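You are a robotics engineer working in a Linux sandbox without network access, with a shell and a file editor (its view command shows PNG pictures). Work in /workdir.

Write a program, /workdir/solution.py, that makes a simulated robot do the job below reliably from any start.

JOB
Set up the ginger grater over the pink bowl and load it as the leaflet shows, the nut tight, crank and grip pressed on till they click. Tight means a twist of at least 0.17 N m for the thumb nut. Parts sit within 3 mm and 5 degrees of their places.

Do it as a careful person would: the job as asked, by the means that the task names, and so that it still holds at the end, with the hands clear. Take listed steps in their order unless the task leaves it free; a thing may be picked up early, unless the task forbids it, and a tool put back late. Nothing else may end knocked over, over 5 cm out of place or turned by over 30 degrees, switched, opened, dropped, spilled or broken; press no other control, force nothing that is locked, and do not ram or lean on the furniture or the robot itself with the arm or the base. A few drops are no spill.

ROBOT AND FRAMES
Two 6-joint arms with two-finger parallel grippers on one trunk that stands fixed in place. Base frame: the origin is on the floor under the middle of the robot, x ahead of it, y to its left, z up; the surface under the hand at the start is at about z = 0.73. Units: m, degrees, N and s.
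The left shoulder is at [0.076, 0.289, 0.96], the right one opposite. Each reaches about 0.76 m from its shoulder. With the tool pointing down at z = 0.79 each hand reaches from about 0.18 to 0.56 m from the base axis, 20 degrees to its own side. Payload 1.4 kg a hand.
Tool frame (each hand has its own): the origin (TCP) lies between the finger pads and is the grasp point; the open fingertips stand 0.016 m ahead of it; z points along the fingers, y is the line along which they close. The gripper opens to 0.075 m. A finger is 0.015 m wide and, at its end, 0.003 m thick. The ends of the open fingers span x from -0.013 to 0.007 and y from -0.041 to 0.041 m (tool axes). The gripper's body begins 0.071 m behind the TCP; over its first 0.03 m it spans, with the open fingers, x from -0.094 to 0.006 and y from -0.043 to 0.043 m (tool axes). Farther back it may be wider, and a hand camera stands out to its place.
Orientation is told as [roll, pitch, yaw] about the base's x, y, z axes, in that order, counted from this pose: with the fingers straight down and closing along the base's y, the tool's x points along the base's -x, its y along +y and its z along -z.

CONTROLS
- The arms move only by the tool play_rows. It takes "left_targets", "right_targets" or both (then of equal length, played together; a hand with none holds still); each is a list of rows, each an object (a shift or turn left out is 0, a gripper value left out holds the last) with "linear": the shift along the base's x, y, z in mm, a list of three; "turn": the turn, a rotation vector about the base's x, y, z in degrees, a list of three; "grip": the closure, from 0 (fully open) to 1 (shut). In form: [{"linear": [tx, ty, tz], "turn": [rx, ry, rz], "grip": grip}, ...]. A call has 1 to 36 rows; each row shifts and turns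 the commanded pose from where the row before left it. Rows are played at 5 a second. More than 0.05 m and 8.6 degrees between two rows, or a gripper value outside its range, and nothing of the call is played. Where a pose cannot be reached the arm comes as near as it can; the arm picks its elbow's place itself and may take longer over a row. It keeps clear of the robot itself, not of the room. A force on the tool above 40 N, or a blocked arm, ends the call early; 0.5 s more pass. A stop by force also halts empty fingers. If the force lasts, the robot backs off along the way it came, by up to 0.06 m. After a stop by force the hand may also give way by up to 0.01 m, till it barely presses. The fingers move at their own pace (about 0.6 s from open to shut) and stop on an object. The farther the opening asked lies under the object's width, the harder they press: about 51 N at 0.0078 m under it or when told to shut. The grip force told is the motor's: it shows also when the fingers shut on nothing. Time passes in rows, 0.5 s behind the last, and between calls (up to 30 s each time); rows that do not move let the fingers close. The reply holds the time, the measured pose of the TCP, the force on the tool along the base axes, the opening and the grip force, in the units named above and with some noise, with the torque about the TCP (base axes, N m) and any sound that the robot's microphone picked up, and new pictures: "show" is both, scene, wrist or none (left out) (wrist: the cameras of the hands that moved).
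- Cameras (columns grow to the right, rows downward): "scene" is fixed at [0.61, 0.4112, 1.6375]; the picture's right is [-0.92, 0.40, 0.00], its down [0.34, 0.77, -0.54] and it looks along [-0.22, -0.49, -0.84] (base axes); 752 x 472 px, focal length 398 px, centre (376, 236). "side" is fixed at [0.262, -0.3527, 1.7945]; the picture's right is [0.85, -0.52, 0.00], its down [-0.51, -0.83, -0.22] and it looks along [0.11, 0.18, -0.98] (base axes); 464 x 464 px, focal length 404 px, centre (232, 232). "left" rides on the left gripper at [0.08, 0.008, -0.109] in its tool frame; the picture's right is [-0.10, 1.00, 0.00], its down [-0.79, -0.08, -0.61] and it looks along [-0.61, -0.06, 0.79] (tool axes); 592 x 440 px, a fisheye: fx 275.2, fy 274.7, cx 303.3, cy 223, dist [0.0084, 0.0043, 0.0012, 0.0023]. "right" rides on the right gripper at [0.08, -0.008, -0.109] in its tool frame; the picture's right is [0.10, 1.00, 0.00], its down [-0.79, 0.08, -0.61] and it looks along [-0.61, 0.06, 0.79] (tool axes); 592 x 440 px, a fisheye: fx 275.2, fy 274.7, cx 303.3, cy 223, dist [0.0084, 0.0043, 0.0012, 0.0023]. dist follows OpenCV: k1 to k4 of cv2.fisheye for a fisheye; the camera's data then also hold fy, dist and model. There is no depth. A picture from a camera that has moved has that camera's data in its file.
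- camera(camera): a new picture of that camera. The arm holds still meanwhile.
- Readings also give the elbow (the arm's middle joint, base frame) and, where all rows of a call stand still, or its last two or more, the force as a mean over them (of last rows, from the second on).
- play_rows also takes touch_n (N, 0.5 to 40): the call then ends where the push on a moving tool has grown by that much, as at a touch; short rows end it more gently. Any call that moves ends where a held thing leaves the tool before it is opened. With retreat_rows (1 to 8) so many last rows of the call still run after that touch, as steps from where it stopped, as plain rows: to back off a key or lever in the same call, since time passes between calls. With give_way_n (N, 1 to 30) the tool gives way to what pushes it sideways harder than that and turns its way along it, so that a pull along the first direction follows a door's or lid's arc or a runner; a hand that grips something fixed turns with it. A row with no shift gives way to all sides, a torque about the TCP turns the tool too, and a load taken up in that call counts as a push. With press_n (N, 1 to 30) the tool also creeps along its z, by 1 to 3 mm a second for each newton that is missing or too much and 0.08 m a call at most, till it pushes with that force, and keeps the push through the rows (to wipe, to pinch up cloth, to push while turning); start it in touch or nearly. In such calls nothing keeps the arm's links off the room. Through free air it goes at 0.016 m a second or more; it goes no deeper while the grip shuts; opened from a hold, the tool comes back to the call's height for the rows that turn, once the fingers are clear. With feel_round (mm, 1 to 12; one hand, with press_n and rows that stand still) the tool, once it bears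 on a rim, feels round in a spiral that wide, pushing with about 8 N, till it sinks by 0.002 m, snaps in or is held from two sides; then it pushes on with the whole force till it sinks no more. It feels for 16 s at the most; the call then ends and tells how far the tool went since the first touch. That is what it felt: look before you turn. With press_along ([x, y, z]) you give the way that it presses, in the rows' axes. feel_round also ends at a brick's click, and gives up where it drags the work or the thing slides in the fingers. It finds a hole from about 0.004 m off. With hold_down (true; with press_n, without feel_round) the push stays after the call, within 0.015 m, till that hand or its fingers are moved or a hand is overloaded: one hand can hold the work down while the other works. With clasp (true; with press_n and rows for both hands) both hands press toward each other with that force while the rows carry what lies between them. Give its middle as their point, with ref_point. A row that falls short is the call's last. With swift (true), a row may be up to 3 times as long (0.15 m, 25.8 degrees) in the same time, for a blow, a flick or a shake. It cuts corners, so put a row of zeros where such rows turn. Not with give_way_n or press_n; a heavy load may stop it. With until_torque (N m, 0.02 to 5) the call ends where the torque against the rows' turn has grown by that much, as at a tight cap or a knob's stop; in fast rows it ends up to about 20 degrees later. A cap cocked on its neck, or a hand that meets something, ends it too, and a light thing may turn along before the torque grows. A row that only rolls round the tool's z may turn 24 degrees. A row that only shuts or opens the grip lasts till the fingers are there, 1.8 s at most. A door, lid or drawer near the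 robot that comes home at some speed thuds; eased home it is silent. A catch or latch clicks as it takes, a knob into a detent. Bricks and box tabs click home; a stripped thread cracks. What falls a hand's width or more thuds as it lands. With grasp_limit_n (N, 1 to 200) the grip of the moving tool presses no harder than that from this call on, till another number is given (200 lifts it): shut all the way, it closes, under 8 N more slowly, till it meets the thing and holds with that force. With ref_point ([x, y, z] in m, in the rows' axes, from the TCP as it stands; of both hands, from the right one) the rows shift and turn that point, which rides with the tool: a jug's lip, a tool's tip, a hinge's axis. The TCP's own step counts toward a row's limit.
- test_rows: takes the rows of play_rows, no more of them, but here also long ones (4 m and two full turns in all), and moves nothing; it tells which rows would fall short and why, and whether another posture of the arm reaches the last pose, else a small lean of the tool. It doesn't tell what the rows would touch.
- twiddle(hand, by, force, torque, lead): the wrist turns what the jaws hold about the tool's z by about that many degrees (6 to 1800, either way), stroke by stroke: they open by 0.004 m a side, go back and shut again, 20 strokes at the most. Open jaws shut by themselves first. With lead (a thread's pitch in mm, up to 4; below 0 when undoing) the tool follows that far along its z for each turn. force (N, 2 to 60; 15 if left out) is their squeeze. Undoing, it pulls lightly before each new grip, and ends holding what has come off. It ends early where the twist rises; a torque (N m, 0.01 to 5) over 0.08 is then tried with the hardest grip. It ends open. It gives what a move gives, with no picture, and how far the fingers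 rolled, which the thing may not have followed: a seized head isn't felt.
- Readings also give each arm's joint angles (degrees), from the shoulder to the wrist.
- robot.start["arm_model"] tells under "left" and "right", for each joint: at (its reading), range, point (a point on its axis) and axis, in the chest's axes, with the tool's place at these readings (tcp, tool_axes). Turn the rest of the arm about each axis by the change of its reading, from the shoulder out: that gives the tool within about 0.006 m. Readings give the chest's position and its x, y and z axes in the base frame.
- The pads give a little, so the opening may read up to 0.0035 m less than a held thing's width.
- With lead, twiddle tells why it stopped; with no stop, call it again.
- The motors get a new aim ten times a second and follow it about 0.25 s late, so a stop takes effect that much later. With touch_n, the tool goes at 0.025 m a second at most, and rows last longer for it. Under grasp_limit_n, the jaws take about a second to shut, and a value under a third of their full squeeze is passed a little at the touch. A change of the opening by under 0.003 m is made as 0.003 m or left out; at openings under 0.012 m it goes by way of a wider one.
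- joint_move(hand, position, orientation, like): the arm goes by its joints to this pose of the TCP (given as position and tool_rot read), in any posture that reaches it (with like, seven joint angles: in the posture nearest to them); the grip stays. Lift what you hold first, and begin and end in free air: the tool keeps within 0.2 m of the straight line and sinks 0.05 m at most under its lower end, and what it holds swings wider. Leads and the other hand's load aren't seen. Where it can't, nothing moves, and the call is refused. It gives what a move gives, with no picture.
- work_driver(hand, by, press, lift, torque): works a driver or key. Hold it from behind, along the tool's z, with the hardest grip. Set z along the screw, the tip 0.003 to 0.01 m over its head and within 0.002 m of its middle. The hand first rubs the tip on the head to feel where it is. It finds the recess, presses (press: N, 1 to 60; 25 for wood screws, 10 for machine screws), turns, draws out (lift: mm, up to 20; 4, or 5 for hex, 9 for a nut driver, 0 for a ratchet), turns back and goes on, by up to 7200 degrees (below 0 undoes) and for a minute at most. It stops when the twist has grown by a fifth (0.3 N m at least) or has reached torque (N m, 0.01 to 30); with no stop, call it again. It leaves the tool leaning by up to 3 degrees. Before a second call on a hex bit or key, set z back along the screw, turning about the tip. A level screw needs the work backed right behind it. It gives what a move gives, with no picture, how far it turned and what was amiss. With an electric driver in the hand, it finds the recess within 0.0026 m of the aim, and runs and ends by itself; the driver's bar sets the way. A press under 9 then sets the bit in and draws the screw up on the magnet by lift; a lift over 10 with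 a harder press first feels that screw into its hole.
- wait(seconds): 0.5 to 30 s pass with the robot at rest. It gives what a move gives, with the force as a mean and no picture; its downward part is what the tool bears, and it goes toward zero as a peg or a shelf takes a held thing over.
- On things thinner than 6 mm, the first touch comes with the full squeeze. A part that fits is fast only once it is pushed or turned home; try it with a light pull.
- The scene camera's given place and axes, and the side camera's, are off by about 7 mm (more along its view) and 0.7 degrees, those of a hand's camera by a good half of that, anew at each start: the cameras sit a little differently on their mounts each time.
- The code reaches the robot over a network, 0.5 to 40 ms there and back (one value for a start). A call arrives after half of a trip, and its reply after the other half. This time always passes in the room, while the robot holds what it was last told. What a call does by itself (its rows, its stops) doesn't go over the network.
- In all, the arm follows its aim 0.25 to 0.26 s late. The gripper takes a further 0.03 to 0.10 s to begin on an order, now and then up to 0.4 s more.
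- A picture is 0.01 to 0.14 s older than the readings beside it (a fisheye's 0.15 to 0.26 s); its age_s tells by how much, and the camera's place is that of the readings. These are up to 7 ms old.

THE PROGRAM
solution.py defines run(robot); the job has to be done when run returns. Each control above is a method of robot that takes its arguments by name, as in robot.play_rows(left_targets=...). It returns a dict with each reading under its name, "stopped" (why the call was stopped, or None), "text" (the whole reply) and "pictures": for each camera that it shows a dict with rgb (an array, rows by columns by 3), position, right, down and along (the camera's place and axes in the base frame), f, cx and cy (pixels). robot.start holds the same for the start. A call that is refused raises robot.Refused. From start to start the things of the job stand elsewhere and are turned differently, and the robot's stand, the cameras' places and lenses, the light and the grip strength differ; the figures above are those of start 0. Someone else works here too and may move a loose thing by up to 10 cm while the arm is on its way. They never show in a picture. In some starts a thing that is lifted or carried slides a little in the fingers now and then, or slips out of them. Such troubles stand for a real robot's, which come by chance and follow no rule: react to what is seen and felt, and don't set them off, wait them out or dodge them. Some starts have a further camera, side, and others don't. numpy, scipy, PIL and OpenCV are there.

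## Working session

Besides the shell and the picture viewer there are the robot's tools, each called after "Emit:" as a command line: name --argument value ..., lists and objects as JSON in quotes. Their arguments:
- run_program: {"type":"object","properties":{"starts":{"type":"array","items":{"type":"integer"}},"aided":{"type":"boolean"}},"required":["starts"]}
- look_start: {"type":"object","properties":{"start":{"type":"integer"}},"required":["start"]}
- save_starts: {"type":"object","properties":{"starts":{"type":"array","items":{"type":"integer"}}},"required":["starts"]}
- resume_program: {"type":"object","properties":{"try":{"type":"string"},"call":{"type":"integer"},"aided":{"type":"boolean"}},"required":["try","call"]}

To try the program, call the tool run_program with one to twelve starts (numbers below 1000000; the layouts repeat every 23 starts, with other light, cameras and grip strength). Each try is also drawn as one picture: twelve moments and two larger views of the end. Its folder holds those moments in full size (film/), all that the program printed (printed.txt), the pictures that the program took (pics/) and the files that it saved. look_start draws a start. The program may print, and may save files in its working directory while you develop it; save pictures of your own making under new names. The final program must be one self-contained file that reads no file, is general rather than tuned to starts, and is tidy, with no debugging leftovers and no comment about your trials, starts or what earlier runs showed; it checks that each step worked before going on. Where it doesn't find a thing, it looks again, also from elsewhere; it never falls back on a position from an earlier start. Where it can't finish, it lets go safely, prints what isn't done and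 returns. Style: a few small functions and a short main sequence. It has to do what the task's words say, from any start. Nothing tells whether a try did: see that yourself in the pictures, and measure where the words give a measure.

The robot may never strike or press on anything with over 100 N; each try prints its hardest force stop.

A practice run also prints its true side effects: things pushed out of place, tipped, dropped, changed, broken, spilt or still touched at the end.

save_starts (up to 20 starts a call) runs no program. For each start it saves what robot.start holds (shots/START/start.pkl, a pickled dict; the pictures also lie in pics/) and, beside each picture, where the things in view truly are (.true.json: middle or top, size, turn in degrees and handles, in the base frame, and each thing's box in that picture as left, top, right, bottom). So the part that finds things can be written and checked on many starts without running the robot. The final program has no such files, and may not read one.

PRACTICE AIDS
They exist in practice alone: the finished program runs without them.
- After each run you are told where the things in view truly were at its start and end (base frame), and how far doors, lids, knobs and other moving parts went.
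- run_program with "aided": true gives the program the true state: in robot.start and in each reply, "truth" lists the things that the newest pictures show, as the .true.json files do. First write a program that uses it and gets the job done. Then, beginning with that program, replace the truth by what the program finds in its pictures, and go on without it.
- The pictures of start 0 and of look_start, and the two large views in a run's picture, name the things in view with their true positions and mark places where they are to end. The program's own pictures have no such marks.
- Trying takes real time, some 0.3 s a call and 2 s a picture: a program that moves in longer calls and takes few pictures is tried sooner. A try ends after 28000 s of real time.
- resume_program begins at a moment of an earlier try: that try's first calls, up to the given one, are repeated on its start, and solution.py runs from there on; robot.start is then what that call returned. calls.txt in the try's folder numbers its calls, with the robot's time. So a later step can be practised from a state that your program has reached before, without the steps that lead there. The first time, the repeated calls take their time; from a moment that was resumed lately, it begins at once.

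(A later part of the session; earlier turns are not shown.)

Emit:
run_program --starts '[172,173,174,175,176,177,178,179,180,181,182,192]'

```text
start 172: the program ran to its end; ended at 1580 s after 1147 calls; force stops 0; side effects: none; picture: runs/074_start172/film.png
truly, at the start (base frame, m): grater base middle [0.423, -0.041, 0.745], turned -26.0 degrees; catch bowl middle [0.536, 0.238, 0.76], turned -69.0 degrees; grater column middle [0.484, -0.211, 0.765], turned -105.0 degrees; drum housing middle [0.601, -0.407, 0.778], turned 24.0 degrees; grating drum middle [0.31, 0.15, 0.764], turned 78.0 degrees; feed hopper middle [0.445, -0.294, 0.758], turned -32.0 degrees; ginger chunk middle [0.46, 0.465, 0.748], turned -116.0 degrees; ginger chunk middle [0.307, 0.287, 0.748], turned 88.0 degrees; pusher middle [0.419, -0.533, 0.764], turned 24.0 degrees; thumb nut middle [0.366, -0.181, 0.739], turned -17.0 degrees; grater crank middle [0.419, -0.39, 0.74], turned -155.0 degrees; crank grip middle [0.37, -0.254, 0.742], turned -84.0 degrees; drum cradle middle [0.312, 0.159, 0.742], turned -102.0 degrees; leaflet middle [0.689, -0.129, 0.863], turned -86.0 degrees
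truly, at the end (base frame, m): grater base middle [0.404, 0.032, 0.745], turned -109.0 degrees; catch bowl middle [0.417, 0.068, 0.774], turned -115.0 degrees; grater column middle [0.374, -0.021, 0.779], turned -109.0 degrees; drum housing middle [0.386, -0.02, 0.844], turned -109.0 degrees; grating drum middle [0.387, -0.017, 0.847], turned 161.0 degrees; feed hopper middle [0.387, -0.018, 0.907], turned 71.0 degrees; ginger chunk middle [0.384, -0.03, 0.89], turned 149.0 degrees; ginger chunk middle [0.392, -0.002, 0.89], turned 116.0 degrees; pusher middle [0.388, -0.017, 0.942], turned 71.0 degrees; thumb nut middle [0.336, -0.008, 0.76], turned 39.0 degrees; grater crank middle [0.365, -0.072, 0.821], turned 164.0 degrees; crank grip middle [0.357, -0.086, 0.793], turned -19.0 degrees; drum cradle middle [0.312, 0.159, 0.742], turned -102.0 degrees
bowl: the bowl is not where it was
The grater is set up and loaded.

start 173: the program ran to its end; ended at 1346 s after 968 calls; force stops 0; side effects: none; picture: runs/074_start173/film.png
truly, at the start (base frame, m): grater base middle [0.314, -0.065, 0.745], turned -139.0 degrees; catch bowl middle [0.517, 0.066, 0.76], turned 4.0 degrees; grater column middle [0.247, -0.318, 0.765], turned 35.0 degrees; drum housing middle [0.511, -0.307, 0.778], turned 79.0 degrees; grating drum middle [0.393, 0.21, 0.764], turned 94.0 degrees; feed hopper middle [0.631, -0.495, 0.758], turned 117.0 degrees; ginger chunk middle [0.271, 0.215, 0.748], turned 103.0 degrees; ginger chunk middle [0.557, 0.303, 0.748], turned -171.0 degrees; pusher middle [0.409, -0.431, 0.764], turned -115.0 degrees; thumb nut middle [0.325, -0.378, 0.739], turned 123.0 degrees; grater crank middle [0.507, -0.408, 0.74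], turned -6.0 degrees; crank grip middle [0.403, -0.567, 0.742], turned -13.0 degrees; drum cradle middle [0.392, 0.22, 0.742], turned -86.0 degrees
truly, at the end (base frame, m): grater base middle [0.344, -0.069, 0.745], turned -123.0 degrees; catch bowl middle [0.367, -0.037, 0.775], turned -21.0 degrees; grater column middle [0.301, -0.113, 0.779], turned -123.0 degrees; drum housing middle [0.313, -0.115, 0.844], turned -123.0 degrees; grating drum middle [0.316, -0.112, 0.847], turned 147.0 degrees; feed hopper middle [0.315, -0.113, 0.907], turned -123.0 degrees; ginger chunk middle [0.324, -0.1, 0.89], turned 78.0 degrees; ginger chunk middle [0.309, -0.123, 0.89], turned 126.0 degrees; pusher middle [0.315, -0.113, 0.942], turned -123.0 degrees; thumb nut middle [0.267, -0.091, 0.76], turned -146.0 degrees; grater crank middle [0.281, -0.16, 0.821], turned 149.0 degrees; crank grip middle [0.27, -0.172, 0.793], turned -33.0 degrees; drum cradle middle [0.392, 0.219, 0.742], turned -86.0 degrees
The grater is set up and loaded.

start 174: the program ran to its end; ended at 1727 s after 1238 calls; force stops 0; side effects: none; picture: runs/074_start174/film.png
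truly, at the start (base frame, m): grater base middle [0.372, -0.073, 0.745], turned -8.0 degrees; catch bowl middle [0.537, 0.326, 0.76], turned -97.0 degrees; grater column middle [0.62, -0.236, 0.765], turned 117.0 degrees; drum housing middle [0.605, -0.354, 0.778], turned 29.0 degrees; grating drum middle [0.402, 0.154, 0.764], turned 84.0 degrees; feed hopper middle [0.56, -0.039, 0.758], turned 68.0 degrees; ginger chunk middle [0.228, 0.285, 0.748], turned 10.0 degrees; ginger chunk middle [0.318, 0.269, 0.748], turned 168.0 degrees; pusher middle [0.389, -0.486, 0.764], turned -87.0 degrees; thumb nut middle [0.457, -0.429, 0.739], turned 77.0 degrees; grater crank middle [0.376, -0.292, 0.74], turned -133.0 degrees; crank grip middle [0.231, -0.269, 0.742], turned -157.0 degrees; drum cradle middle [0.403, 0.163, 0.742], turned -96.0 degrees
truly, at the end (base frame, m): grater base middle [0.343, -0.051, 0.745], turned -104.0 degrees; catch bowl middle [0.352, -0.013, 0.774], turned -152.0 degrees; grater column middle [0.318, -0.106, 0.779], turned -104.0 degrees; drum housing middle [0.33, -0.104, 0.844], turned -106.0 degrees; grating drum middle [0.331, -0.101, 0.847], turned 164.0 degrees; feed hopper middle [0.33, -0.102, 0.907], turned 74.0 degrees; ginger chunk middle [0.333, -0.09, 0.89], turned 8.0 degrees; ginger chunk middle [0.329, -0.113, 0.89], turned -147.0 degrees; pusher middle [0.33, -0.102, 0.942], turned 74.0 degrees; thumb nut middle [0.279, -0.097, 0.76], turned 99.0 degrees; grater crank middle [0.312, -0.157, 0.821], turned 167.0 degrees; crank grip middle [0.305, -0.172, 0.793], turned -15.0 degrees; drum cradle middle [0.402, 0.163, 0.742], turned -97.0 degrees
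setting the base in reach: the fingers did not close on the grip
second ginger: the robot was in its own way
The grater is set up and loaded.

start 175: the program ran to its end; ended at 1392 s after 1024 calls; force stops 0; side effects: none; picture: runs/074_start175/film.png
truly, at the start (base frame, m): grater base middle [0.378, 0.079, 0.745], turned -89.0 degrees; catch bowl middle [0.455, 0.298, 0.76], turned 96.0 degrees; grater column middle [0.229, 0.131, 0.765], turned 26.0 degrees; drum housing middle [0.314, -0.349, 0.778], turned -145.0 degrees; grating drum middle [0.242, 0.312, 0.764], turned 93.0 degrees; feed hopper middle [0.411, -0.251, 0.758], turned 25.0 degrees; ginger chunk middle [0.385, 0.429, 0.748], turned 81.0 degrees; ginger chunk middle [0.425, 0.52, 0.748], turned -131.0 degrees; pusher middle [0.416, -0.51, 0.764], turned -77.0 degrees; thumb nut middle [0.31, -0.095, 0.739], turned -9.0 degrees; grater crank middle [0.502, -0.07, 0.74], turned 125.0 degrees; crank grip middle [0.209, -0.234, 0.742], turned 64.0 degrees; drum cradle middle [0.242, 0.321, 0.742], turned -87.0 degrees; leaflet middle [0.693, 0.051, 0.863], turned -89.0 degrees
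truly, at the end (base frame, m): grater base middle [0.384, 0.103, 0.745], turned -109.0 degrees; catch bowl middle [0.397, 0.139, 0.774], turned 74.0 degrees; grater column middle [0.353, 0.05, 0.779], turned -110.0 degrees; drum housing middle [0.365, 0.052, 0.844], turned -109.0 degrees; grating drum middle [0.366, 0.055, 0.847], turned 161.0 degrees; feed hopper middle [0.366, 0.054, 0.907], turned 71.0 degrees; ginger chunk middle [0.36, 0.042, 0.89], turned 108.0 degrees; ginger chunk middle [0.371, 0.069, 0.89], turned 107.0 degrees; pusher middle [0.365, 0.054, 0.943], turned 72.0 degrees; thumb nut middle [0.315, 0.063, 0.76], turned -175.0 degrees; grater crank middle [0.346, -0.001, 0.821], turned 164.0 degrees; crank grip middle [0.339, -0.016, 0.792], turned -19.0 degrees; drum cradle middle [0.242, 0.321, 0.742], turned -87.0 degrees
thumb nut: the nut is not where it was
The grater is set up and loaded.

start 176: the program ran to its end; ended at 2487 s after 2103 calls; force stops 0; side effects: none; picture: runs/074_start176/film.png
truly, at the start (base frame, m): grater base middle [0.438, 0.086, 0.745], turned -152.0 degrees; catch bowl middle [0.591, -0.075, 0.76], turned -80.0 degrees; grater column middle [0.358, -0.083, 0.765], turned -136.0 degrees; drum housing middle [0.517, -0.224, 0.778], turned 133.0 degrees; grating drum middle [0.74, 0.228, 0.764], turned 36.0 degrees; feed hopper middle [0.428, -0.364, 0.758], turned 60.0 degrees; ginger chunk middle [0.629, 0.142, 0.748], turned -41.0 degrees; ginger chunk middle [0.603, 0.307, 0.748], turned -175.0 degrees; pusher middle [0.304, -0.36, 0.764], turned 130.0 degrees; thumb nut middle [0.408, -0.204, 0.739], turned 86.0 degrees; grater crank middle [0.26, -0.179, 0.74], turned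 17.0 degrees; crank grip middle [0.183, -0.261, 0.742], turned -23.0 degrees; drum cradle middle [0.748, 0.234, 0.742], turned -144.0 degrees
truly, at the end (base frame, m): grater base middle [0.388, 0.011, 0.745], turned -107.0 degrees; catch bowl middle [0.4, 0.049, 0.774], turned -80.0 degrees; grater column middle [0.359, -0.042, 0.779], turned -108.0 degrees; drum housing middle [0.37, -0.04, 0.844], turned -105.0 degrees; grating drum middle [0.371, -0.037, 0.847], turned 166.0 degrees; feed hopper middle [0.428, -0.364, 0.758], turned 60.0 degrees; ginger chunk middle [0.629, 0.142, 0.748], turned -41.0 degrees; ginger chunk middle [0.603, 0.307, 0.748], turned -175.0 degrees; pusher middle [0.486, -0.199, 0.744], turned 95.0 degrees; thumb nut middle [0.32, -0.031, 0.76], turned -71.0 degrees; grater crank middle [0.391, -0.252, 0.74], turned -32.0 degrees; crank grip middle [0.296, -0.295, 0.742], turned -84.0 degrees; tape measure middle [0.382, -0.594, 0.763], turned -123.0 degrees
crank: the pusher slipped out of the fingers
crank: a move was stopped: stopped in row 1 (right hand): the held thing left the tool; the commanded pose is now the measured one
crank: the crank lies the other way round
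crank: the crank does not go in
crank: the crank does not go in
crank: the crank does not go in
crank: the crank does not go in
crank: the crank does not go in
Not done: crank, grip, letting the crank hang, hopper, first ginger, second ginger, pusher

start 177: the program ran to its end; ended at 1881 s after 1358 calls; force stops 0; side effects: none; picture: runs/074_start177/film.png
truly, at the start (base frame, m): grater base middle [0.484, -0.047, 0.745], turned 44.0 degrees; catch bowl middle [0.529, 0.176, 0.76], turned -6.0 degrees; grater column middle [0.365, -0.483, 0.765], turned -26.0 degrees; drum housing middle [0.634, -0.313, 0.778], turned 67.0 degrees; grating drum middle [0.4, 0.175, 0.764], turned 89.0 degrees; feed hopper middle [0.371, -0.24, 0.758], turned 3.0 degrees; ginger chunk middle [0.463, 0.394, 0.748], turned 107.0 degrees; ginger chunk middle [0.319, 0.124, 0.748], turned -106.0 degrees; pusher middle [0.463, -0.373, 0.764], turned -152.0 degrees; thumb nut middle [0.528, -0.38, 0.739], turned -138.0 degrees; grater crank middle [0.586, -0.595, 0.74], turned -78.0 degrees; crank grip middle [0.558, -0.27, 0.742], turned -89.0 degrees; drum cradle middle [0.4, 0.185, 0.742], turned -92.0 degrees
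truly, at the end (base frame, m): grater base middle [0.398, -0.013, 0.745], turned -105.0 degrees; catch bowl middle [0.407, 0.024, 0.774], turned -34.0 degrees; grater column middle [0.371, -0.068, 0.779], turned -105.0 degrees; drum housing middle [0.382, -0.065, 0.844], turned -104.0 degrees; grating drum middle [0.383, -0.062, 0.847], turned 166.0 degrees; feed hopper middle [0.382, -0.063, 0.907], turned 77.0 degrees; ginger chunk middle [0.384, -0.049, 0.89], turned 37.0 degrees; ginger chunk middle [0.379, -0.076, 0.89], turned 150.0 degrees; pusher middle [0.381, -0.062, 0.943], turned -103.0 degrees; thumb nut middle [0.332, -0.057, 0.76], turned 157.0 degrees; grater crank middle [0.369, -0.12, 0.821], turned -25.0 degrees; crank grip middle [0.365, -0.135, 0.792], turned -14.0 degrees; drum cradle middle [0.4, 0.184, 0.742], turned -92.0 degrees
thumb nut: the nut does not get tight
The grater is set up and loaded.

start 178: the program ran to its end; ended at 1789 s after 1323 calls; force stops 0; side effects: none; picture: runs/074_start178/film.png
truly, at the start (base frame, m): grater base middle [0.58, 0.056, 0.745], turned 33.0 degrees; catch bowl middle [0.553, 0.39, 0.76], turned 89.0 degrees; grater column middle [0.381, -0.352, 0.765], turned -62.0 degrees; drum housing middle [0.655, -0.124, 0.778], turned -84.0 degrees; grating drum middle [0.399, 0.313, 0.764], turned 71.0 degrees; feed hopper middle [0.531, -0.121, 0.758], turned 170.0 degrees; ginger chunk middle [0.472, 0.528, 0.748], turned -168.0 degrees; ginger chunk middle [0.428, 0.417, 0.748], turned -170.0 degrees; pusher middle [0.373, -0.239, 0.764], turned 116.0 degrees; thumb nut middle [0.571, -0.43, 0.739], turned 42.0 degrees; grater crank middle [0.363, 0.056, 0.74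], turned 157.0 degrees; crank grip middle [0.37, -0.081, 0.742], turned 97.0 degrees; drum cradle middle [0.402, 0.321, 0.742], turned -109.0 degrees
truly, at the end (base frame, m): grater base middle [0.398, 0.042, 0.745], turned -98.0 degrees; catch bowl middle [0.403, 0.08, 0.774], turned 62.0 degrees; grater column middle [0.379, -0.015, 0.779], turned -98.0 degrees; drum housing middle [0.39, -0.011, 0.844], turned -95.0 degrees; grating drum middle [0.391, -0.008, 0.847], turned 174.0 degrees; feed hopper middle [0.39, -0.009, 0.907], turned 85.0 degrees; ginger chunk middle [0.39, 0.003, 0.89], turned 142.0 degrees; ginger chunk middle [0.388, -0.025, 0.89], turned 111.0 degrees; pusher middle [0.39, -0.009, 0.942], turned -95.0 degrees; thumb nut middle [0.338, -0.01, 0.76], turned 153.0 degrees; grater crank middle [0.382, -0.067, 0.821], turned 177.0 degrees; crank grip middle [0.378, -0.082, 0.793], turned -6.0 degrees; drum cradle middle [0.401, 0.321, 0.742], turned -109.0 degrees
setting the base in reach: the base is not where it was
setting the base in reach: the base lies the other way round
The grater is set up and loaded.

start 179: the program ran to its end; ended at 1883 s after 1375 calls; force stops 0; side effects: none; picture: runs/074_start179/film.png
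truly, at the start (base frame, m): grater base middle [0.567, 0.038, 0.745], turned 84.0 degrees; catch bowl middle [0.468, 0.241, 0.76], turned 104.0 degrees; grater column middle [0.467, -0.174, 0.765], turned 178.0 degrees; drum housing middle [0.562, -0.192, 0.778], turned -53.0 degrees; grating drum middle [0.3, 0.147, 0.764], turned 75.0 degrees; feed hopper middle [0.348, -0.215, 0.758], turned 173.0 degrees; ginger chunk middle [0.45, 0.476, 0.748], turned -124.0 degrees; ginger chunk middle [0.349, 0.506, 0.748], turned 148.0 degrees; pusher middle [0.621, -0.315, 0.764], turned -43.0 degrees; thumb nut middle [0.407, -0.043, 0.739], turned -77.0 degrees; grater crank middle [0.33, -0.065, 0.74], turned -132.0 degrees; crank grip middle [0.514, -0.404, 0.742], turned 61.0 degrees; drum cradle middle [0.303, 0.156, 0.742], turned -105.0 degrees
truly, at the end (base frame, m): grater base middle [0.406, 0.009, 0.745], turned -109.0 degrees; catch bowl middle [0.419, 0.046, 0.774], turned 60.0 degrees; grater column middle [0.376, -0.044, 0.779], turned -109.0 degrees; drum housing middle [0.388, -0.042, 0.844], turned -109.0 degrees; grating drum middle [0.39, -0.039, 0.847], turned 161.0 degrees; feed hopper middle [0.389, -0.04, 0.907], turned -109.0 degrees; ginger chunk middle [0.394, -0.025, 0.89], turned 160.0 degrees; ginger chunk middle [0.386, -0.052, 0.89], turned 40.0 degrees; pusher middle [0.389, -0.039, 0.942], turned 72.0 degrees; thumb nut middle [0.337, -0.031, 0.76], turned -158.0 degrees; grater crank middle [0.368, -0.095, 0.821], turned 164.0 degrees; crank grip middle [0.36, -0.109, 0.793], turned -19.0 degrees; drum cradle middle [0.303, 0.155, 0.742], turned -106.0 degrees
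setting the base in reach: the bowl is not where it was
housing: the housing lies the other way round
The grater is set up and loaded.

start 180: the program ran to its end; ended at 1699 s after 1262 calls; force stops 0; side effects: none; picture: runs/074_start180/film.png
truly, at the start (base frame, m): grater base middle [0.422, -0.044, 0.745], turned 4.0 degrees; catch bowl middle [0.578, 0.127, 0.76], turned 168.0 degrees; grater column middle [0.312, -0.368, 0.765], turned 74.0 degrees; drum housing middle [0.621, -0.024, 0.778], turned 141.0 degrees; grating drum middle [0.312, 0.133, 0.764], turned 74.0 degrees; feed hopper middle [0.548, -0.26, 0.758], turned 52.0 degrees; ginger chunk middle [0.678, 0.285, 0.748], turned -171.0 degrees; ginger chunk middle [0.613, 0.381, 0.748], turned 154.0 degrees; pusher middle [0.659, -0.377, 0.764], turned 49.0 degrees; thumb nut middle [0.418, -0.252, 0.739], turned -25.0 degrees; grater crank middle [0.347, -0.164, 0.74], turned 171.0 degrees; crank grip middle [0.462, -0.336, 0.742], turned -41.0 degrees; drum cradle middle [0.315, 0.142, 0.742], turned -106.0 degrees
truly, at the end (base frame, m): grater base middle [0.402, -0.018, 0.745], turned -109.0 degrees; catch bowl middle [0.415, 0.018, 0.774], turned 120.0 degrees; grater column middle [0.371, -0.071, 0.779], turned -109.0 degrees; drum housing middle [0.383, -0.069, 0.844], turned -107.0 degrees; grating drum middle [0.384, -0.066, 0.847], turned 163.0 degrees; feed hopper middle [0.383, -0.068, 0.907], turned 73.0 degrees; ginger chunk middle [0.388, -0.056, 0.89], turned 97.0 degrees; ginger chunk middle [0.378, -0.08, 0.89], turned 119.0 degrees; pusher middle [0.382, -0.068, 0.942], turned 73.0 degrees; thumb nut middle [0.333, -0.057, 0.76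], turned -13.0 degrees; grater crank middle [0.363, -0.122, 0.821], turned 165.0 degrees; crank grip middle [0.356, -0.136, 0.793], turned -17.0 degrees; drum cradle middle [0.314, 0.141, 0.742], turned -106.0 degrees
The grater is set up and loaded.

start 181: the program ran to its end; ended at 1586 s after 1177 calls; force stops 0; side effects: none; picture: runs/074_start181/film.png
truly, at the start (base frame, m): grater base middle [0.478, -0.023, 0.745], turned -99.0 degrees; catch bowl middle [0.651, 0.141, 0.76], turned -89.0 degrees; grater column middle [0.395, -0.372, 0.765], turned 150.0 degrees; drum housing middle [0.502, -0.23, 0.778], turned -22.0 degrees; grating drum middle [0.367, 0.224, 0.764], turned 108.0 degrees; feed hopper middle [0.593, -0.354, 0.758], turned 13.0 degrees; ginger chunk middle [0.544, 0.408, 0.748], turned 89.0 degrees; ginger chunk middle [0.554, 0.207, 0.748], turned -13.0 degrees; pusher middle [0.5, -0.328, 0.764], turned -70.0 degrees; thumb nut middle [0.545, -0.483, 0.739], turned 17.0 degrees; grater crank middle [0.644, 0.018, 0.74], turned -111.0 degrees; crank grip middle [0.674, -0.348, 0.742], turned -26.0 degrees; drum cradle middle [0.364, 0.233, 0.742], turned -72.0 degrees
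truly, at the end (base frame, m): grater base middle [0.427, 0.011, 0.745], turned -116.0 degrees; catch bowl middle [0.444, 0.046, 0.774], turned -155.0 degrees; grater column middle [0.39, -0.038, 0.779], turned -116.0 degrees; drum housing middle [0.402, -0.038, 0.844], turned -116.0 degrees; grating drum middle [0.404, -0.035, 0.847], turned 154.0 degrees; feed hopper middle [0.403, -0.037, 0.907], turned 64.0 degrees; ginger chunk middle [0.398, -0.046, 0.89], turned 34.0 degrees; ginger chunk middle [0.409, -0.021, 0.89], turned -50.0 degrees; pusher middle [0.402, -0.036, 0.943], turned 64.0 degrees; thumb nut middle [0.354, -0.021, 0.76], turned 66.0 degrees; grater crank middle [0.376, -0.088, 0.821], turned 156.0 degrees; crank grip middle [0.368, -0.102, 0.792], turned -26.0 degrees; drum cradle middle [0.363, 0.233, 0.742], turned -72.0 degrees
The grater is set up and loaded.

start 182: the program ran to its end; ended at 1659 s after 1232 calls; force stops 0; side effects: none; picture: runs/074_start182/film.png
truly, at the start (base frame, m): grater base middle [0.552, 0.015, 0.745], turned -74.0 degrees; catch bowl middle [0.474, 0.266, 0.76], turned 166.0 degrees; grater column middle [0.517, -0.198, 0.765], turned -78.0 degrees; drum housing middle [0.395, -0.273, 0.778], turned 159.0 degrees; grating drum middle [0.306, 0.158, 0.764], turned 101.0 degrees; feed hopper middle [0.585, -0.391, 0.758], turned 70.0 degrees; ginger chunk middle [0.275, 0.333, 0.748], turned -165.0 degrees; ginger chunk middle [0.63, 0.198, 0.748], turned -43.0 degrees; pusher middle [0.312, -0.431, 0.764], turned 5.0 degrees; thumb nut middle [0.343, -0.074, 0.739], turned 154.0 degrees; grater crank middle [0.641, -0.295, 0.74], turned 63.0 degrees; crank grip middle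 [0.379, -0.183, 0.742], turned 48.0 degrees; drum cradle middle [0.304, 0.167, 0.742], turned -79.0 degrees
truly, at the end (base frame, m): grater base middle [0.423, 0.027, 0.745], turned -121.0 degrees; catch bowl middle [0.444, 0.06, 0.774], turned 131.0 degrees; grater column middle [0.382, -0.018, 0.779], turned -121.0 degrees; drum housing middle [0.394, -0.019, 0.844], turned -120.0 degrees; grating drum middle [0.396, -0.016, 0.847], turned 150.0 degrees; feed hopper middle [0.394, -0.018, 0.907], turned 60.0 degrees; ginger chunk middle [0.403, -0.007, 0.89], turned 43.0 degrees; ginger chunk middle [0.39, -0.028, 0.89], turned -74.0 degrees; pusher middle [0.395, -0.017, 0.942], turned 60.0 degrees; thumb nut middle [0.347, 0.003, 0.76], turned -103.0 degrees; grater crank middle [0.364, -0.067, 0.821], turned 153.0 degrees; crank grip middle [0.353, -0.079, 0.793], turned -30.0 degrees; drum cradle middle [0.304, 0.167, 0.742], turned -79.0 degrees
The grater is set up and loaded.

start 192: the program ran to its end; ended at 2083 s after 1439 calls; force stops 0; side effects: none; picture: runs/074_start192/film.png
truly, at the start (base frame, m): grater base middle [0.587, -0.201, 0.745], turned 44.0 degrees; catch bowl middle [0.609, 0.03, 0.76], turned 10.0 degrees; grater column middle [0.339, -0.213, 0.765], turned 9.0 degrees; drum housing middle [0.402, -0.359, 0.778], turned 102.0 degrees; grating drum middle [0.48, 0.032, 0.764], turned 94.0 degrees; feed hopper middle [0.7, -0.464, 0.758], turned -158.0 degrees; ginger chunk middle [0.439, 0.221, 0.748], turned -153.0 degrees; ginger chunk middle [0.377, 0.117, 0.748], turned 81.0 degrees; pusher middle [0.403, -0.55, 0.764], turned -24.0 degrees; thumb nut middle [0.421, -0.181, 0.739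], turned 103.0 degrees; grater crank middle [0.509, -0.415, 0.74], turned 88.0 degrees; crank grip middle [0.418, -0.476, 0.742], turned -151.0 degrees; drum cradle middle [0.48, 0.042, 0.742], turned -86.0 degrees
truly, at the end (base frame, m): grater base middle [0.375, -0.114, 0.745], turned -118.0 degrees; catch bowl middle [0.393, -0.08, 0.774], turned 10.0 degrees; grater column middle [0.337, -0.162, 0.779], turned -118.0 degrees; drum housing middle [0.35, -0.162, 0.844], turned -118.0 degrees; grating drum middle [0.351, -0.159, 0.847], turned 152.0 degrees; feed hopper middle [0.35, -0.161, 0.907], turned -118.0 degrees; ginger chunk middle [0.354, -0.15, 0.89], turned 102.0 degrees; ginger chunk middle [0.342, -0.173, 0.89], turned 52.0 degrees; pusher middle [0.35, -0.16, 0.943], turned 62.0 degrees; thumb nut middle [0.301, -0.143, 0.76], turned -28.0 degrees; grater crank middle [0.324, -0.212, 0.821], turned -76.0 degrees; crank grip middle [0.316, -0.226, 0.792], turned -28.0 degrees
The grater is set up and loaded.
```

```bash
cd /workdir; grep -n "SETBACK\|STEP\|> pick\|> set_down\|> rake\|> clear_away\|> lose\|!!" runs/074_start176/log.txt | sed 's/  */ /g; s/^[0-9]*://' | cut -c1-120 | awk '/STEP crank/{f=1} f' | head -50
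```

```text
 838 STEP crank
 842 > clear_away pusher [ 181.5 -261.4 730. 0. 0. 0. ] [ 301.2 -361.1 730. 0. 0. 0. ]
 844 > pick right pusher [ 0. 0. 48. 127.3 127.3 -0. ] 56.00
 856 !! play_rows stopped in row 4 (right hand): the held thing left the tool; the commanded pose is now the measured on
 857 > lose pusher
 857 SETBACK the pusher slipped out of the fingers
 868 > clear_away pusher [ 181. -261.2 730. 0. 0. 0. ] [ 324.7 -334.5 730. 0. 0. 0. ]
 870 > pick right pusher [ -0. -8.9 37.4 -61.9 61.9 73.7] 56.00
 884 > set_down right [ 455.5 -204.2 743.4 -51.9 52.8 -73.2]
 901 > pick right grip [ -7.4 0. 7.8 83.1 -0. 159.7] 25
 916 > set_down right [ 299.2 -316.3 741.9 -73.2 64.8 75.1]
 935 > pick left crank [ 36.1 11.3 7. 89. -15.7 -15.7] 14
 946 > set_down left [ 224.6 -246. 743. 72.3 61.2 54.4]
 965 > pick right crank [ 39.9 11.8 7. -10.7 122. -122. ] 14
 980 !! play_rows stopped in row 1 (right hand): the held thing left the tool; the commanded pose is now the measured on
 980 SETBACK a move was stopped: stopped in row 1 (right hand): the held thing left the tool; the commanded pose is now 
 980 > set_down right [ 257.2 -212.7 743. 89.9 4.9 -3.2]
 999 > pick right crank [ -0. -12. 9. 0. 127.3 127.3] 18
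1002 SETBACK the crank lies the other way round
1007 > pick right crank [ 39.9 11.8 7. -10.7 122. -122. ] 14
1203 SETBACK the crank does not go in
1209 > set_down right [ 368.7 -229.9 743. 87.5 -28.8 -36.6]
1229 > pick right crank [ 37. 12. 7. 0. -127.3 127.3] 14
1424 SETBACK the crank does not go in
1430 > set_down right [ 292.7 -207.2 743. 90.1 -2.1 -10.3]
1448 > pick right crank [ 37. 12. 7. 0. -127.3 127.3] 14
1642 SETBACK the crank does not go in
1648 > set_down right [ 287.8 -217.8 743. 89.8 6.4 -1.8]
1665 > pick right crank [ 37. 12. 7. 0. -127.3 127.3] 14
1861 SETBACK the crank does not go in
1867 > set_down right [ 322.8 -216.5 743. 90. -9. -17.1]
1884 > pick right crank [ 37. 12. 7. 0. -127.3 127.3] 14
2083 SETBACK the crank does not go in
2088 > set_down right [ 372.2 -228.3 743. 88.7 -21.8 -29.7]
```

```bash
cd /workdir; awk '/STEP thumb/{f=1} /STEP housing/{f=0} f' runs/074_start177/log.txt | grep "SETBACK\|> tighten\|> start_nut\|slid\|= \|> twist" | sed 's/  */ /g' | awk '/> twist/{a=$(NF-1); next} /= /{printf "%s:%s ", a,$3; next} {print "\n" $0}' | cut -c1-1500; ./B 074_start174 'own way' 7
```

```text
 307 slid 3.62 of 16 F 0.93

 328 > start_nut left _

 349 slid 3.02 of 3.58 F 3.42
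30:-0.04 
 355 slid 0.41 of 7 F 2.64

 355 > tighten left _
-60.37:-0.12 60:-0.03 -59.52:-0.09 55:-0.06 -55.01:-0.10 50:-0.03 -50.12:-0.10 60:-0.06 -59.82:-0.07 55:-0.05 -55.02:-0.08 50:-0.08 -49.73:-0.07 60:-0.05 -60.23:-0.10 55:-0.06 -54.89:-0.08 50:-0.06 -49.89:-0.05 60:0.01 -59.67:-0.09 55:0.01 -54.38:-0.12 50:-0.06 -50.29:-0.11 60:-0.06 -59.88:-0.09 55:-0.05 -54.98:-0.11 50:-0.06 -50.28:-0.13 60:-0.08 -60.53:-0.12 55:-0.05 -55.33:-0.06 50:-0.01 -50.33:-0.15 60:-0.07 -60.13:-0.13 55:-0.12 -55.63:-0.07 50:-0.07 -49.63:-0.16 60:-0.04 -60.42:-0.15 55:-0.10 -55.13:-0.16 50:-0.14 -50.61:-0.15 60:-0.11 -60.60:-0.20 55:-0.08 -55.20:-0.16 50:-0.10 -50.59:-0.16 60:-0.06 -60.61:-0.18 55:-0.10 -55.69:-0.19 50:-0.13 -50.51:-0.19 60:-0.19 -61.21:-0.22 55:-0.14 -55.89:-0.20 50:-0.11 -50.89:-0.18 60:-0.11 -60.71:-0.20 55:-0.14 -55.21:-0.19 50:-0.15 -50.89:-0.18 60:-0.09 -60.99:-0.22 55:-0.21 -56.20:-0.19 50:0.08 -49.30:-0.19 60:-0.05 -60.50:-0.15 55:0.01 -55.62:-0.21 50:0.08 -49.50:-0.22 60:-0.08 -60.52:-0.18 55:0.05 -54.92:-0.24 50:0.11 -49.82:-0.19 60:-0.14 -60.81:-0.19 55:-0.00 -54.91:-0.24 50:0.02 -49.31:-0.24 60:-0.09 -61.13:-0.20 55:-0.06 -55.01:-0.24 50:0.07 -49.81:-0.18 60:-0.13 -61.32:-0.23 55:0.00 
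 748 SETBACK the nut does not get tight

 751 > tighten left _
-0.58:-0.08 60:0.15 -58.51:-0.02 55:0.28 -52.31:-0.04 5:0.11 5:0.22 5:0.37 5:0.52 
1121 > inspect second_ginger
1121 > travel left [33.2 29.3 130. 47.8 1.9 -25.2]
1123 see l second_ginger 0.79 41 d [-2.1 0.6 0.3 0.6 0.5 -0.1] sd 4.35
1123 > pick left second_ginger [-1. -3.7 44.6 -93.9 122.4 25.2] 22.80
1124 > travel left [-26.7 -4.9 150. 44.3 26.4 -103.]
1127 see l second_ginger 0.85 43 d [-1.4 0.8 1. 0.3 0.1 -0.] sd 5.17
1128 !! play_rows None left : row 4 (row 4: the arm would meet the robot's body; short by 0.005 m and 0.0 degrees)
1128 SETBACK the robot was in its own way
```

```bash
cd /workdir; C=120 ./L 074_start176 960 1062 | grep -v "miss\|grp" | head -70; cd dev; N=330 PAD=40 python3 show.py 074_start176 1002 1012 1040 1041 1240 1262 1263 1270 2>&1 | tail -3; cat show.py | head -20
```

```text
 0 STEP finding the parts
 961 > inspect crank
 965 > scan _
 965 see r base 0.96 181 d [-0.5 -0.5 0.7 -0.2 0.4 0.] sd 6.42
 965 see r hopper 0.81 27 d [0.5 -0.5 0.1 -0. 0.1 0.1] sd 1.49
 965 see r grip 0.87 49 d [0.3 0.1 0.1 0.1 0.2 -0.] sd 1.01
 965 see r ginger 0.00 0 d [0. 0. 0. 0. 0. 0.] sd 1.58
 965 see r second_ginger 0.90 17 d [-0.5 -3.2 -0.1 0.4 0. -0.1] sd 3.44
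 965 see r crank 0.54 45 d [-1.7 -0.3 -1.1 -0.2 1.7 -0.] sd 8.50
 965 see r crank 0.68 61 d [3.8 0.5 -1.2 -0. 1.1 0.1] sd 8.50
 965 > find crank
 965 > pick right crank [39.9 11.8 7. -10.7 122. -122.] 14
 968 see r crank 0.91 99 d [1. 0. 1.7 -0.3 -0.3 -0.2] sd 3.72
 970 see r crank 0.87 94 d [-0.1 0. 0.3 0. 0.1 -0.2] sd 1.31
 972 see r crank 0.86 94 d [0.7 -0.4 -0.2 0.1 -0.1 0.2] sd 1.13
 980 !! play_rows stopped in row 1 (right hand): the held thing left the tool; the commanded pose is now the measured on
 980 SETBACK a move was stopped: stopped in row 1 (right hand): the held thing left the tool; the commanded pose is now 
 980 > put_aside right ..
 980 > set_down right [257.2 -212.7 743. 89.9 4.9 -3.2]
 983 see r crank 0.07 8 d [0.3 0. -0.2 -0.5 0. 0.] sd 2.22
 992 slid 9.80 of 16 F 8.08
 992 > let_go right _
 995 > fetch grip _
 995 > inspect grip
 997 > scan _
 997 see r base 0.90 100 d [0.6 3. -1. 0.3 -0.2 -0.3] sd 8.05
 997 see r hopper 0.69 52 d [0.2 0.4 0.5 -0. -0. 0.] sd 1.85
 997 see r crank 0.03 1 d [-0.4 -0. 0.2 0. -0. -0.] sd 8.47
 997 see r ginger 0.00 0 d [0. 0. 0. 0. 0. 0.] sd 2.49
 997 see r second_ginger 0.00 0 d [0. 0. 0. 0. 0. 0.] sd 2.65
 997 see r hopper 0.68 52 d [0.2 0.4 0.3 -0. -0.1 0.] sd 0.90
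 997 see r pusher 0.94 174 d [-3.2 -0.9 1.3 -0.8 -0.2 0.2] sd 1.58
 997 see r pusher 0.94 174 d [-0.2 -0.2 -0.1 -0.4 -0.1 0.] sd 0.62
 997 see r grip 0.85 60 d [0.7 0.2 -1.3 -0.1 0. -0.] sd 0.84
 997 see r grip 0.85 60 d [0.8 0.1 -0.6 -0. 0.1 -0.] sd 0.54
 997 > find grip
 997 > fetch crank _
 997 > inspect crank
 999 > scan _
 999 see r base 0.89 125 d [3. -1.9 -0.5 -0.3 -0.5 0.] sd 5.20
 999 see r hopper 0.64 74 d [1.2 0.8 -0.5 -0.2 0.1 -0.2] sd 1.28
 999 see r grip 0.81 53 d [0.1 -0.1 1. 0. 0.1 0.] sd 0.91
 999 see r ginger 0.74 8 d [0.1 1.4 -0.2 -0.1 -0.3 0.] sd 1.61
 999 see r second_ginger 0.86 11 d [1.2 0.4 -0.4 0.2 0.2 -0.] sd 2.40
 999 see r crank 0.41 47 d [0.5 0. -0.1 0.1 0.3 0.1] sd 30.83
 999 > scan _
 999 see r base 0.27 30 d [0.6 0. -0. 0. 0. 0.] sd 0.59
 999 see r hopper 0.64 75 d [0.2 0.3 0. -0.2 0.1 -0.1] sd 0.72
 999 see r grip 0.17 11 d [0. -0. 0.1 -0. 0. -0.] sd 0.62
 999 see r ginger 0.14 1 d [-0.1 0.2 0. -0.1 -0.1 0.] sd 1.11
 999 see r second_ginger 0.18 2 d [0.2 0.1 -0.1 0.1 0.1 0.] sd 2.23
 999 see r crank 0.41 47 d [0.5 0. -0.1 0.1 0.2 0.1] sd 30.83
 999 > find crank
 999 > pick right crank [-0. -12. 9. 0. 127.3 127.3] 18
1002 see r crank 0.61 60 d [1.1 -0.2 -2.5 0. -3.1 0.2] sd 30.95
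1002 SETBACK the crank lies the other way round
1002 > fetch grip _
1002 > inspect grip
1005 > scan _
1005 see r base 0.69 20 d [2.5 -1.9 -3.7 -0.1 -0.5 0.2] sd 6.14
1005 see r hopper 0.67 125 d [4.2 -1.2 0.9 -0.2 -0.5 0.2] sd 2.76
1005 see r ginger 0.00 0 d [-0. 0. -0. 0. 0. 0.] sd 3.71
1005 see r second_ginger 0.00 0 d [0. 0. 0. 0. 0. 0.] sd 3.28
1005 see r hopper 0.67 125 d [0.6 0.1 0.1 0.2 0. -0.2] sd 0.88
1005 see r hopper 0.67 125 d [0.3 0. 0.1 0.2 0.1 -0.2] sd 0.66
1005 see r grip 0.85 64 d [-0.2 -1.1 1. 0.3 -0.2 -0.] sd 0.75
1005 see r pusher 0.82 88 d [0.5 0.5 1. -0.1 0.2 -0.] sd 0.70
1005 see r grip 0.85 64 d [0. -0.1 0.1 -0. -0.1 0.] sd 0.46
1005 > find grip
1005 > fetch crank _
"""show.py run [n or n:name or a-b ...]"""
from load import *
K=dict(base=BASE,bowl=BOWL,drum=DRUM,cradle=CRADLE,housing=HOUSING,column=COLUMN,pusher=PUSHER,crank=CRANK,ginger=GINGER,second_ginger=GINGER,nut=NUT,grip=GRIP,hopper=HOPPER)
if 'LEAFLET' in globals(): K['leaflet']=LEAFLET
SH=dict({k:v.shape for k,v in K.items()},FINGER=FINGER,PALM=PALM)
@functools.cache
def last(d):
    R=pickle.load(open(d+'/rec.pkl','rb')); return R[3] if len(R)>3 else R[0][-1]['k']
def picture(d,n,cam):
    fs=sorted((f[:-4] for f in glob.glob(d+'/pics/*.png') if '/000_' not in f),key=lambda f:int(f.split('/')[-1].split('_')[0]))
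    f=fs[n-1+len(fs)-last(d)] if n else f'{d}/pics/000_{cam}'; p=json.load(open(f+'.json')); p['rgb']=cv2.imread(f+'.png')[...,::-1].copy(); return p
if __name__=='__main__':
    d=glob.glob('/workdir/runs/'+sys.argv[1])[0]; rec=pickle.load(open(d+'/rec.pkl','rb'))[0]; ims=[]; N=int(os.environ.get('N',330)); pad=int(os.environ.get('PAD',14))
    for a in sys.argv[2:]:
        rng,_,name=a.partition(':'); lo,_,hi=rng.partition('-')
        for r in rec:
            if int(lo)<=r['n']<=int(hi or lo) and r['name'].startswith(name):
                v=View(picture(d,r['k'],r['cam']),None)
                ims.append(overlay(v,[([(SH[r['name']],EYE)],r[os.environ.get('WHICH','pose')])],n=N,pad=pad,blockers=[(SH[s],p) for s,p in r['blockers'] if s in SH],text=f"{r['n']} {r['name']} {r['score']:.2f}"))
    sheet(ims,min(len(ims),1330//N))
```

```bash
cd /workdir; ls; ls runs 2>/dev/null | tail -5; cat L; wc -l src/*
```

```text
B
L
S
T
dev
old
pics
runs
shots
solution.py
src
start0
v
074_start179
074_start180
074_start181
074_start182
074_start192
#!/bin/bash
# L run [from [to]] : compact log
awk -v a=${2:-0} -v b=${3:-99999} '!($1+0>0) || ($1>=a && $1<=b)' /workdir/runs/$1*/log.txt | grep -v "${X:-> travel\|set_jaws\|> bring\|> take_hold\|> insert}" | sed 's/  */ /g; s/\[ /[/g; s/ \]/]/g' | cut -c1-${C:-150}
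    92 src/10_geometry.py
    43 src/15_kinematics.py
   126 src/20_shapes.py
   134 src/30_parts.py
   154 src/40_vision.py
   168 src/50_world.py
   188 src/60_arm.py
   169 src/65_plan.py
   145 src/67_grasps.py
   227 src/70_find.py
   299 src/75_handle.py
   154 src/76_base.py
    82 src/77_nut.py
   112 src/78_crank.py
    98 src/79_ginger.py
    50 src/80_job.py
  2241 total
```

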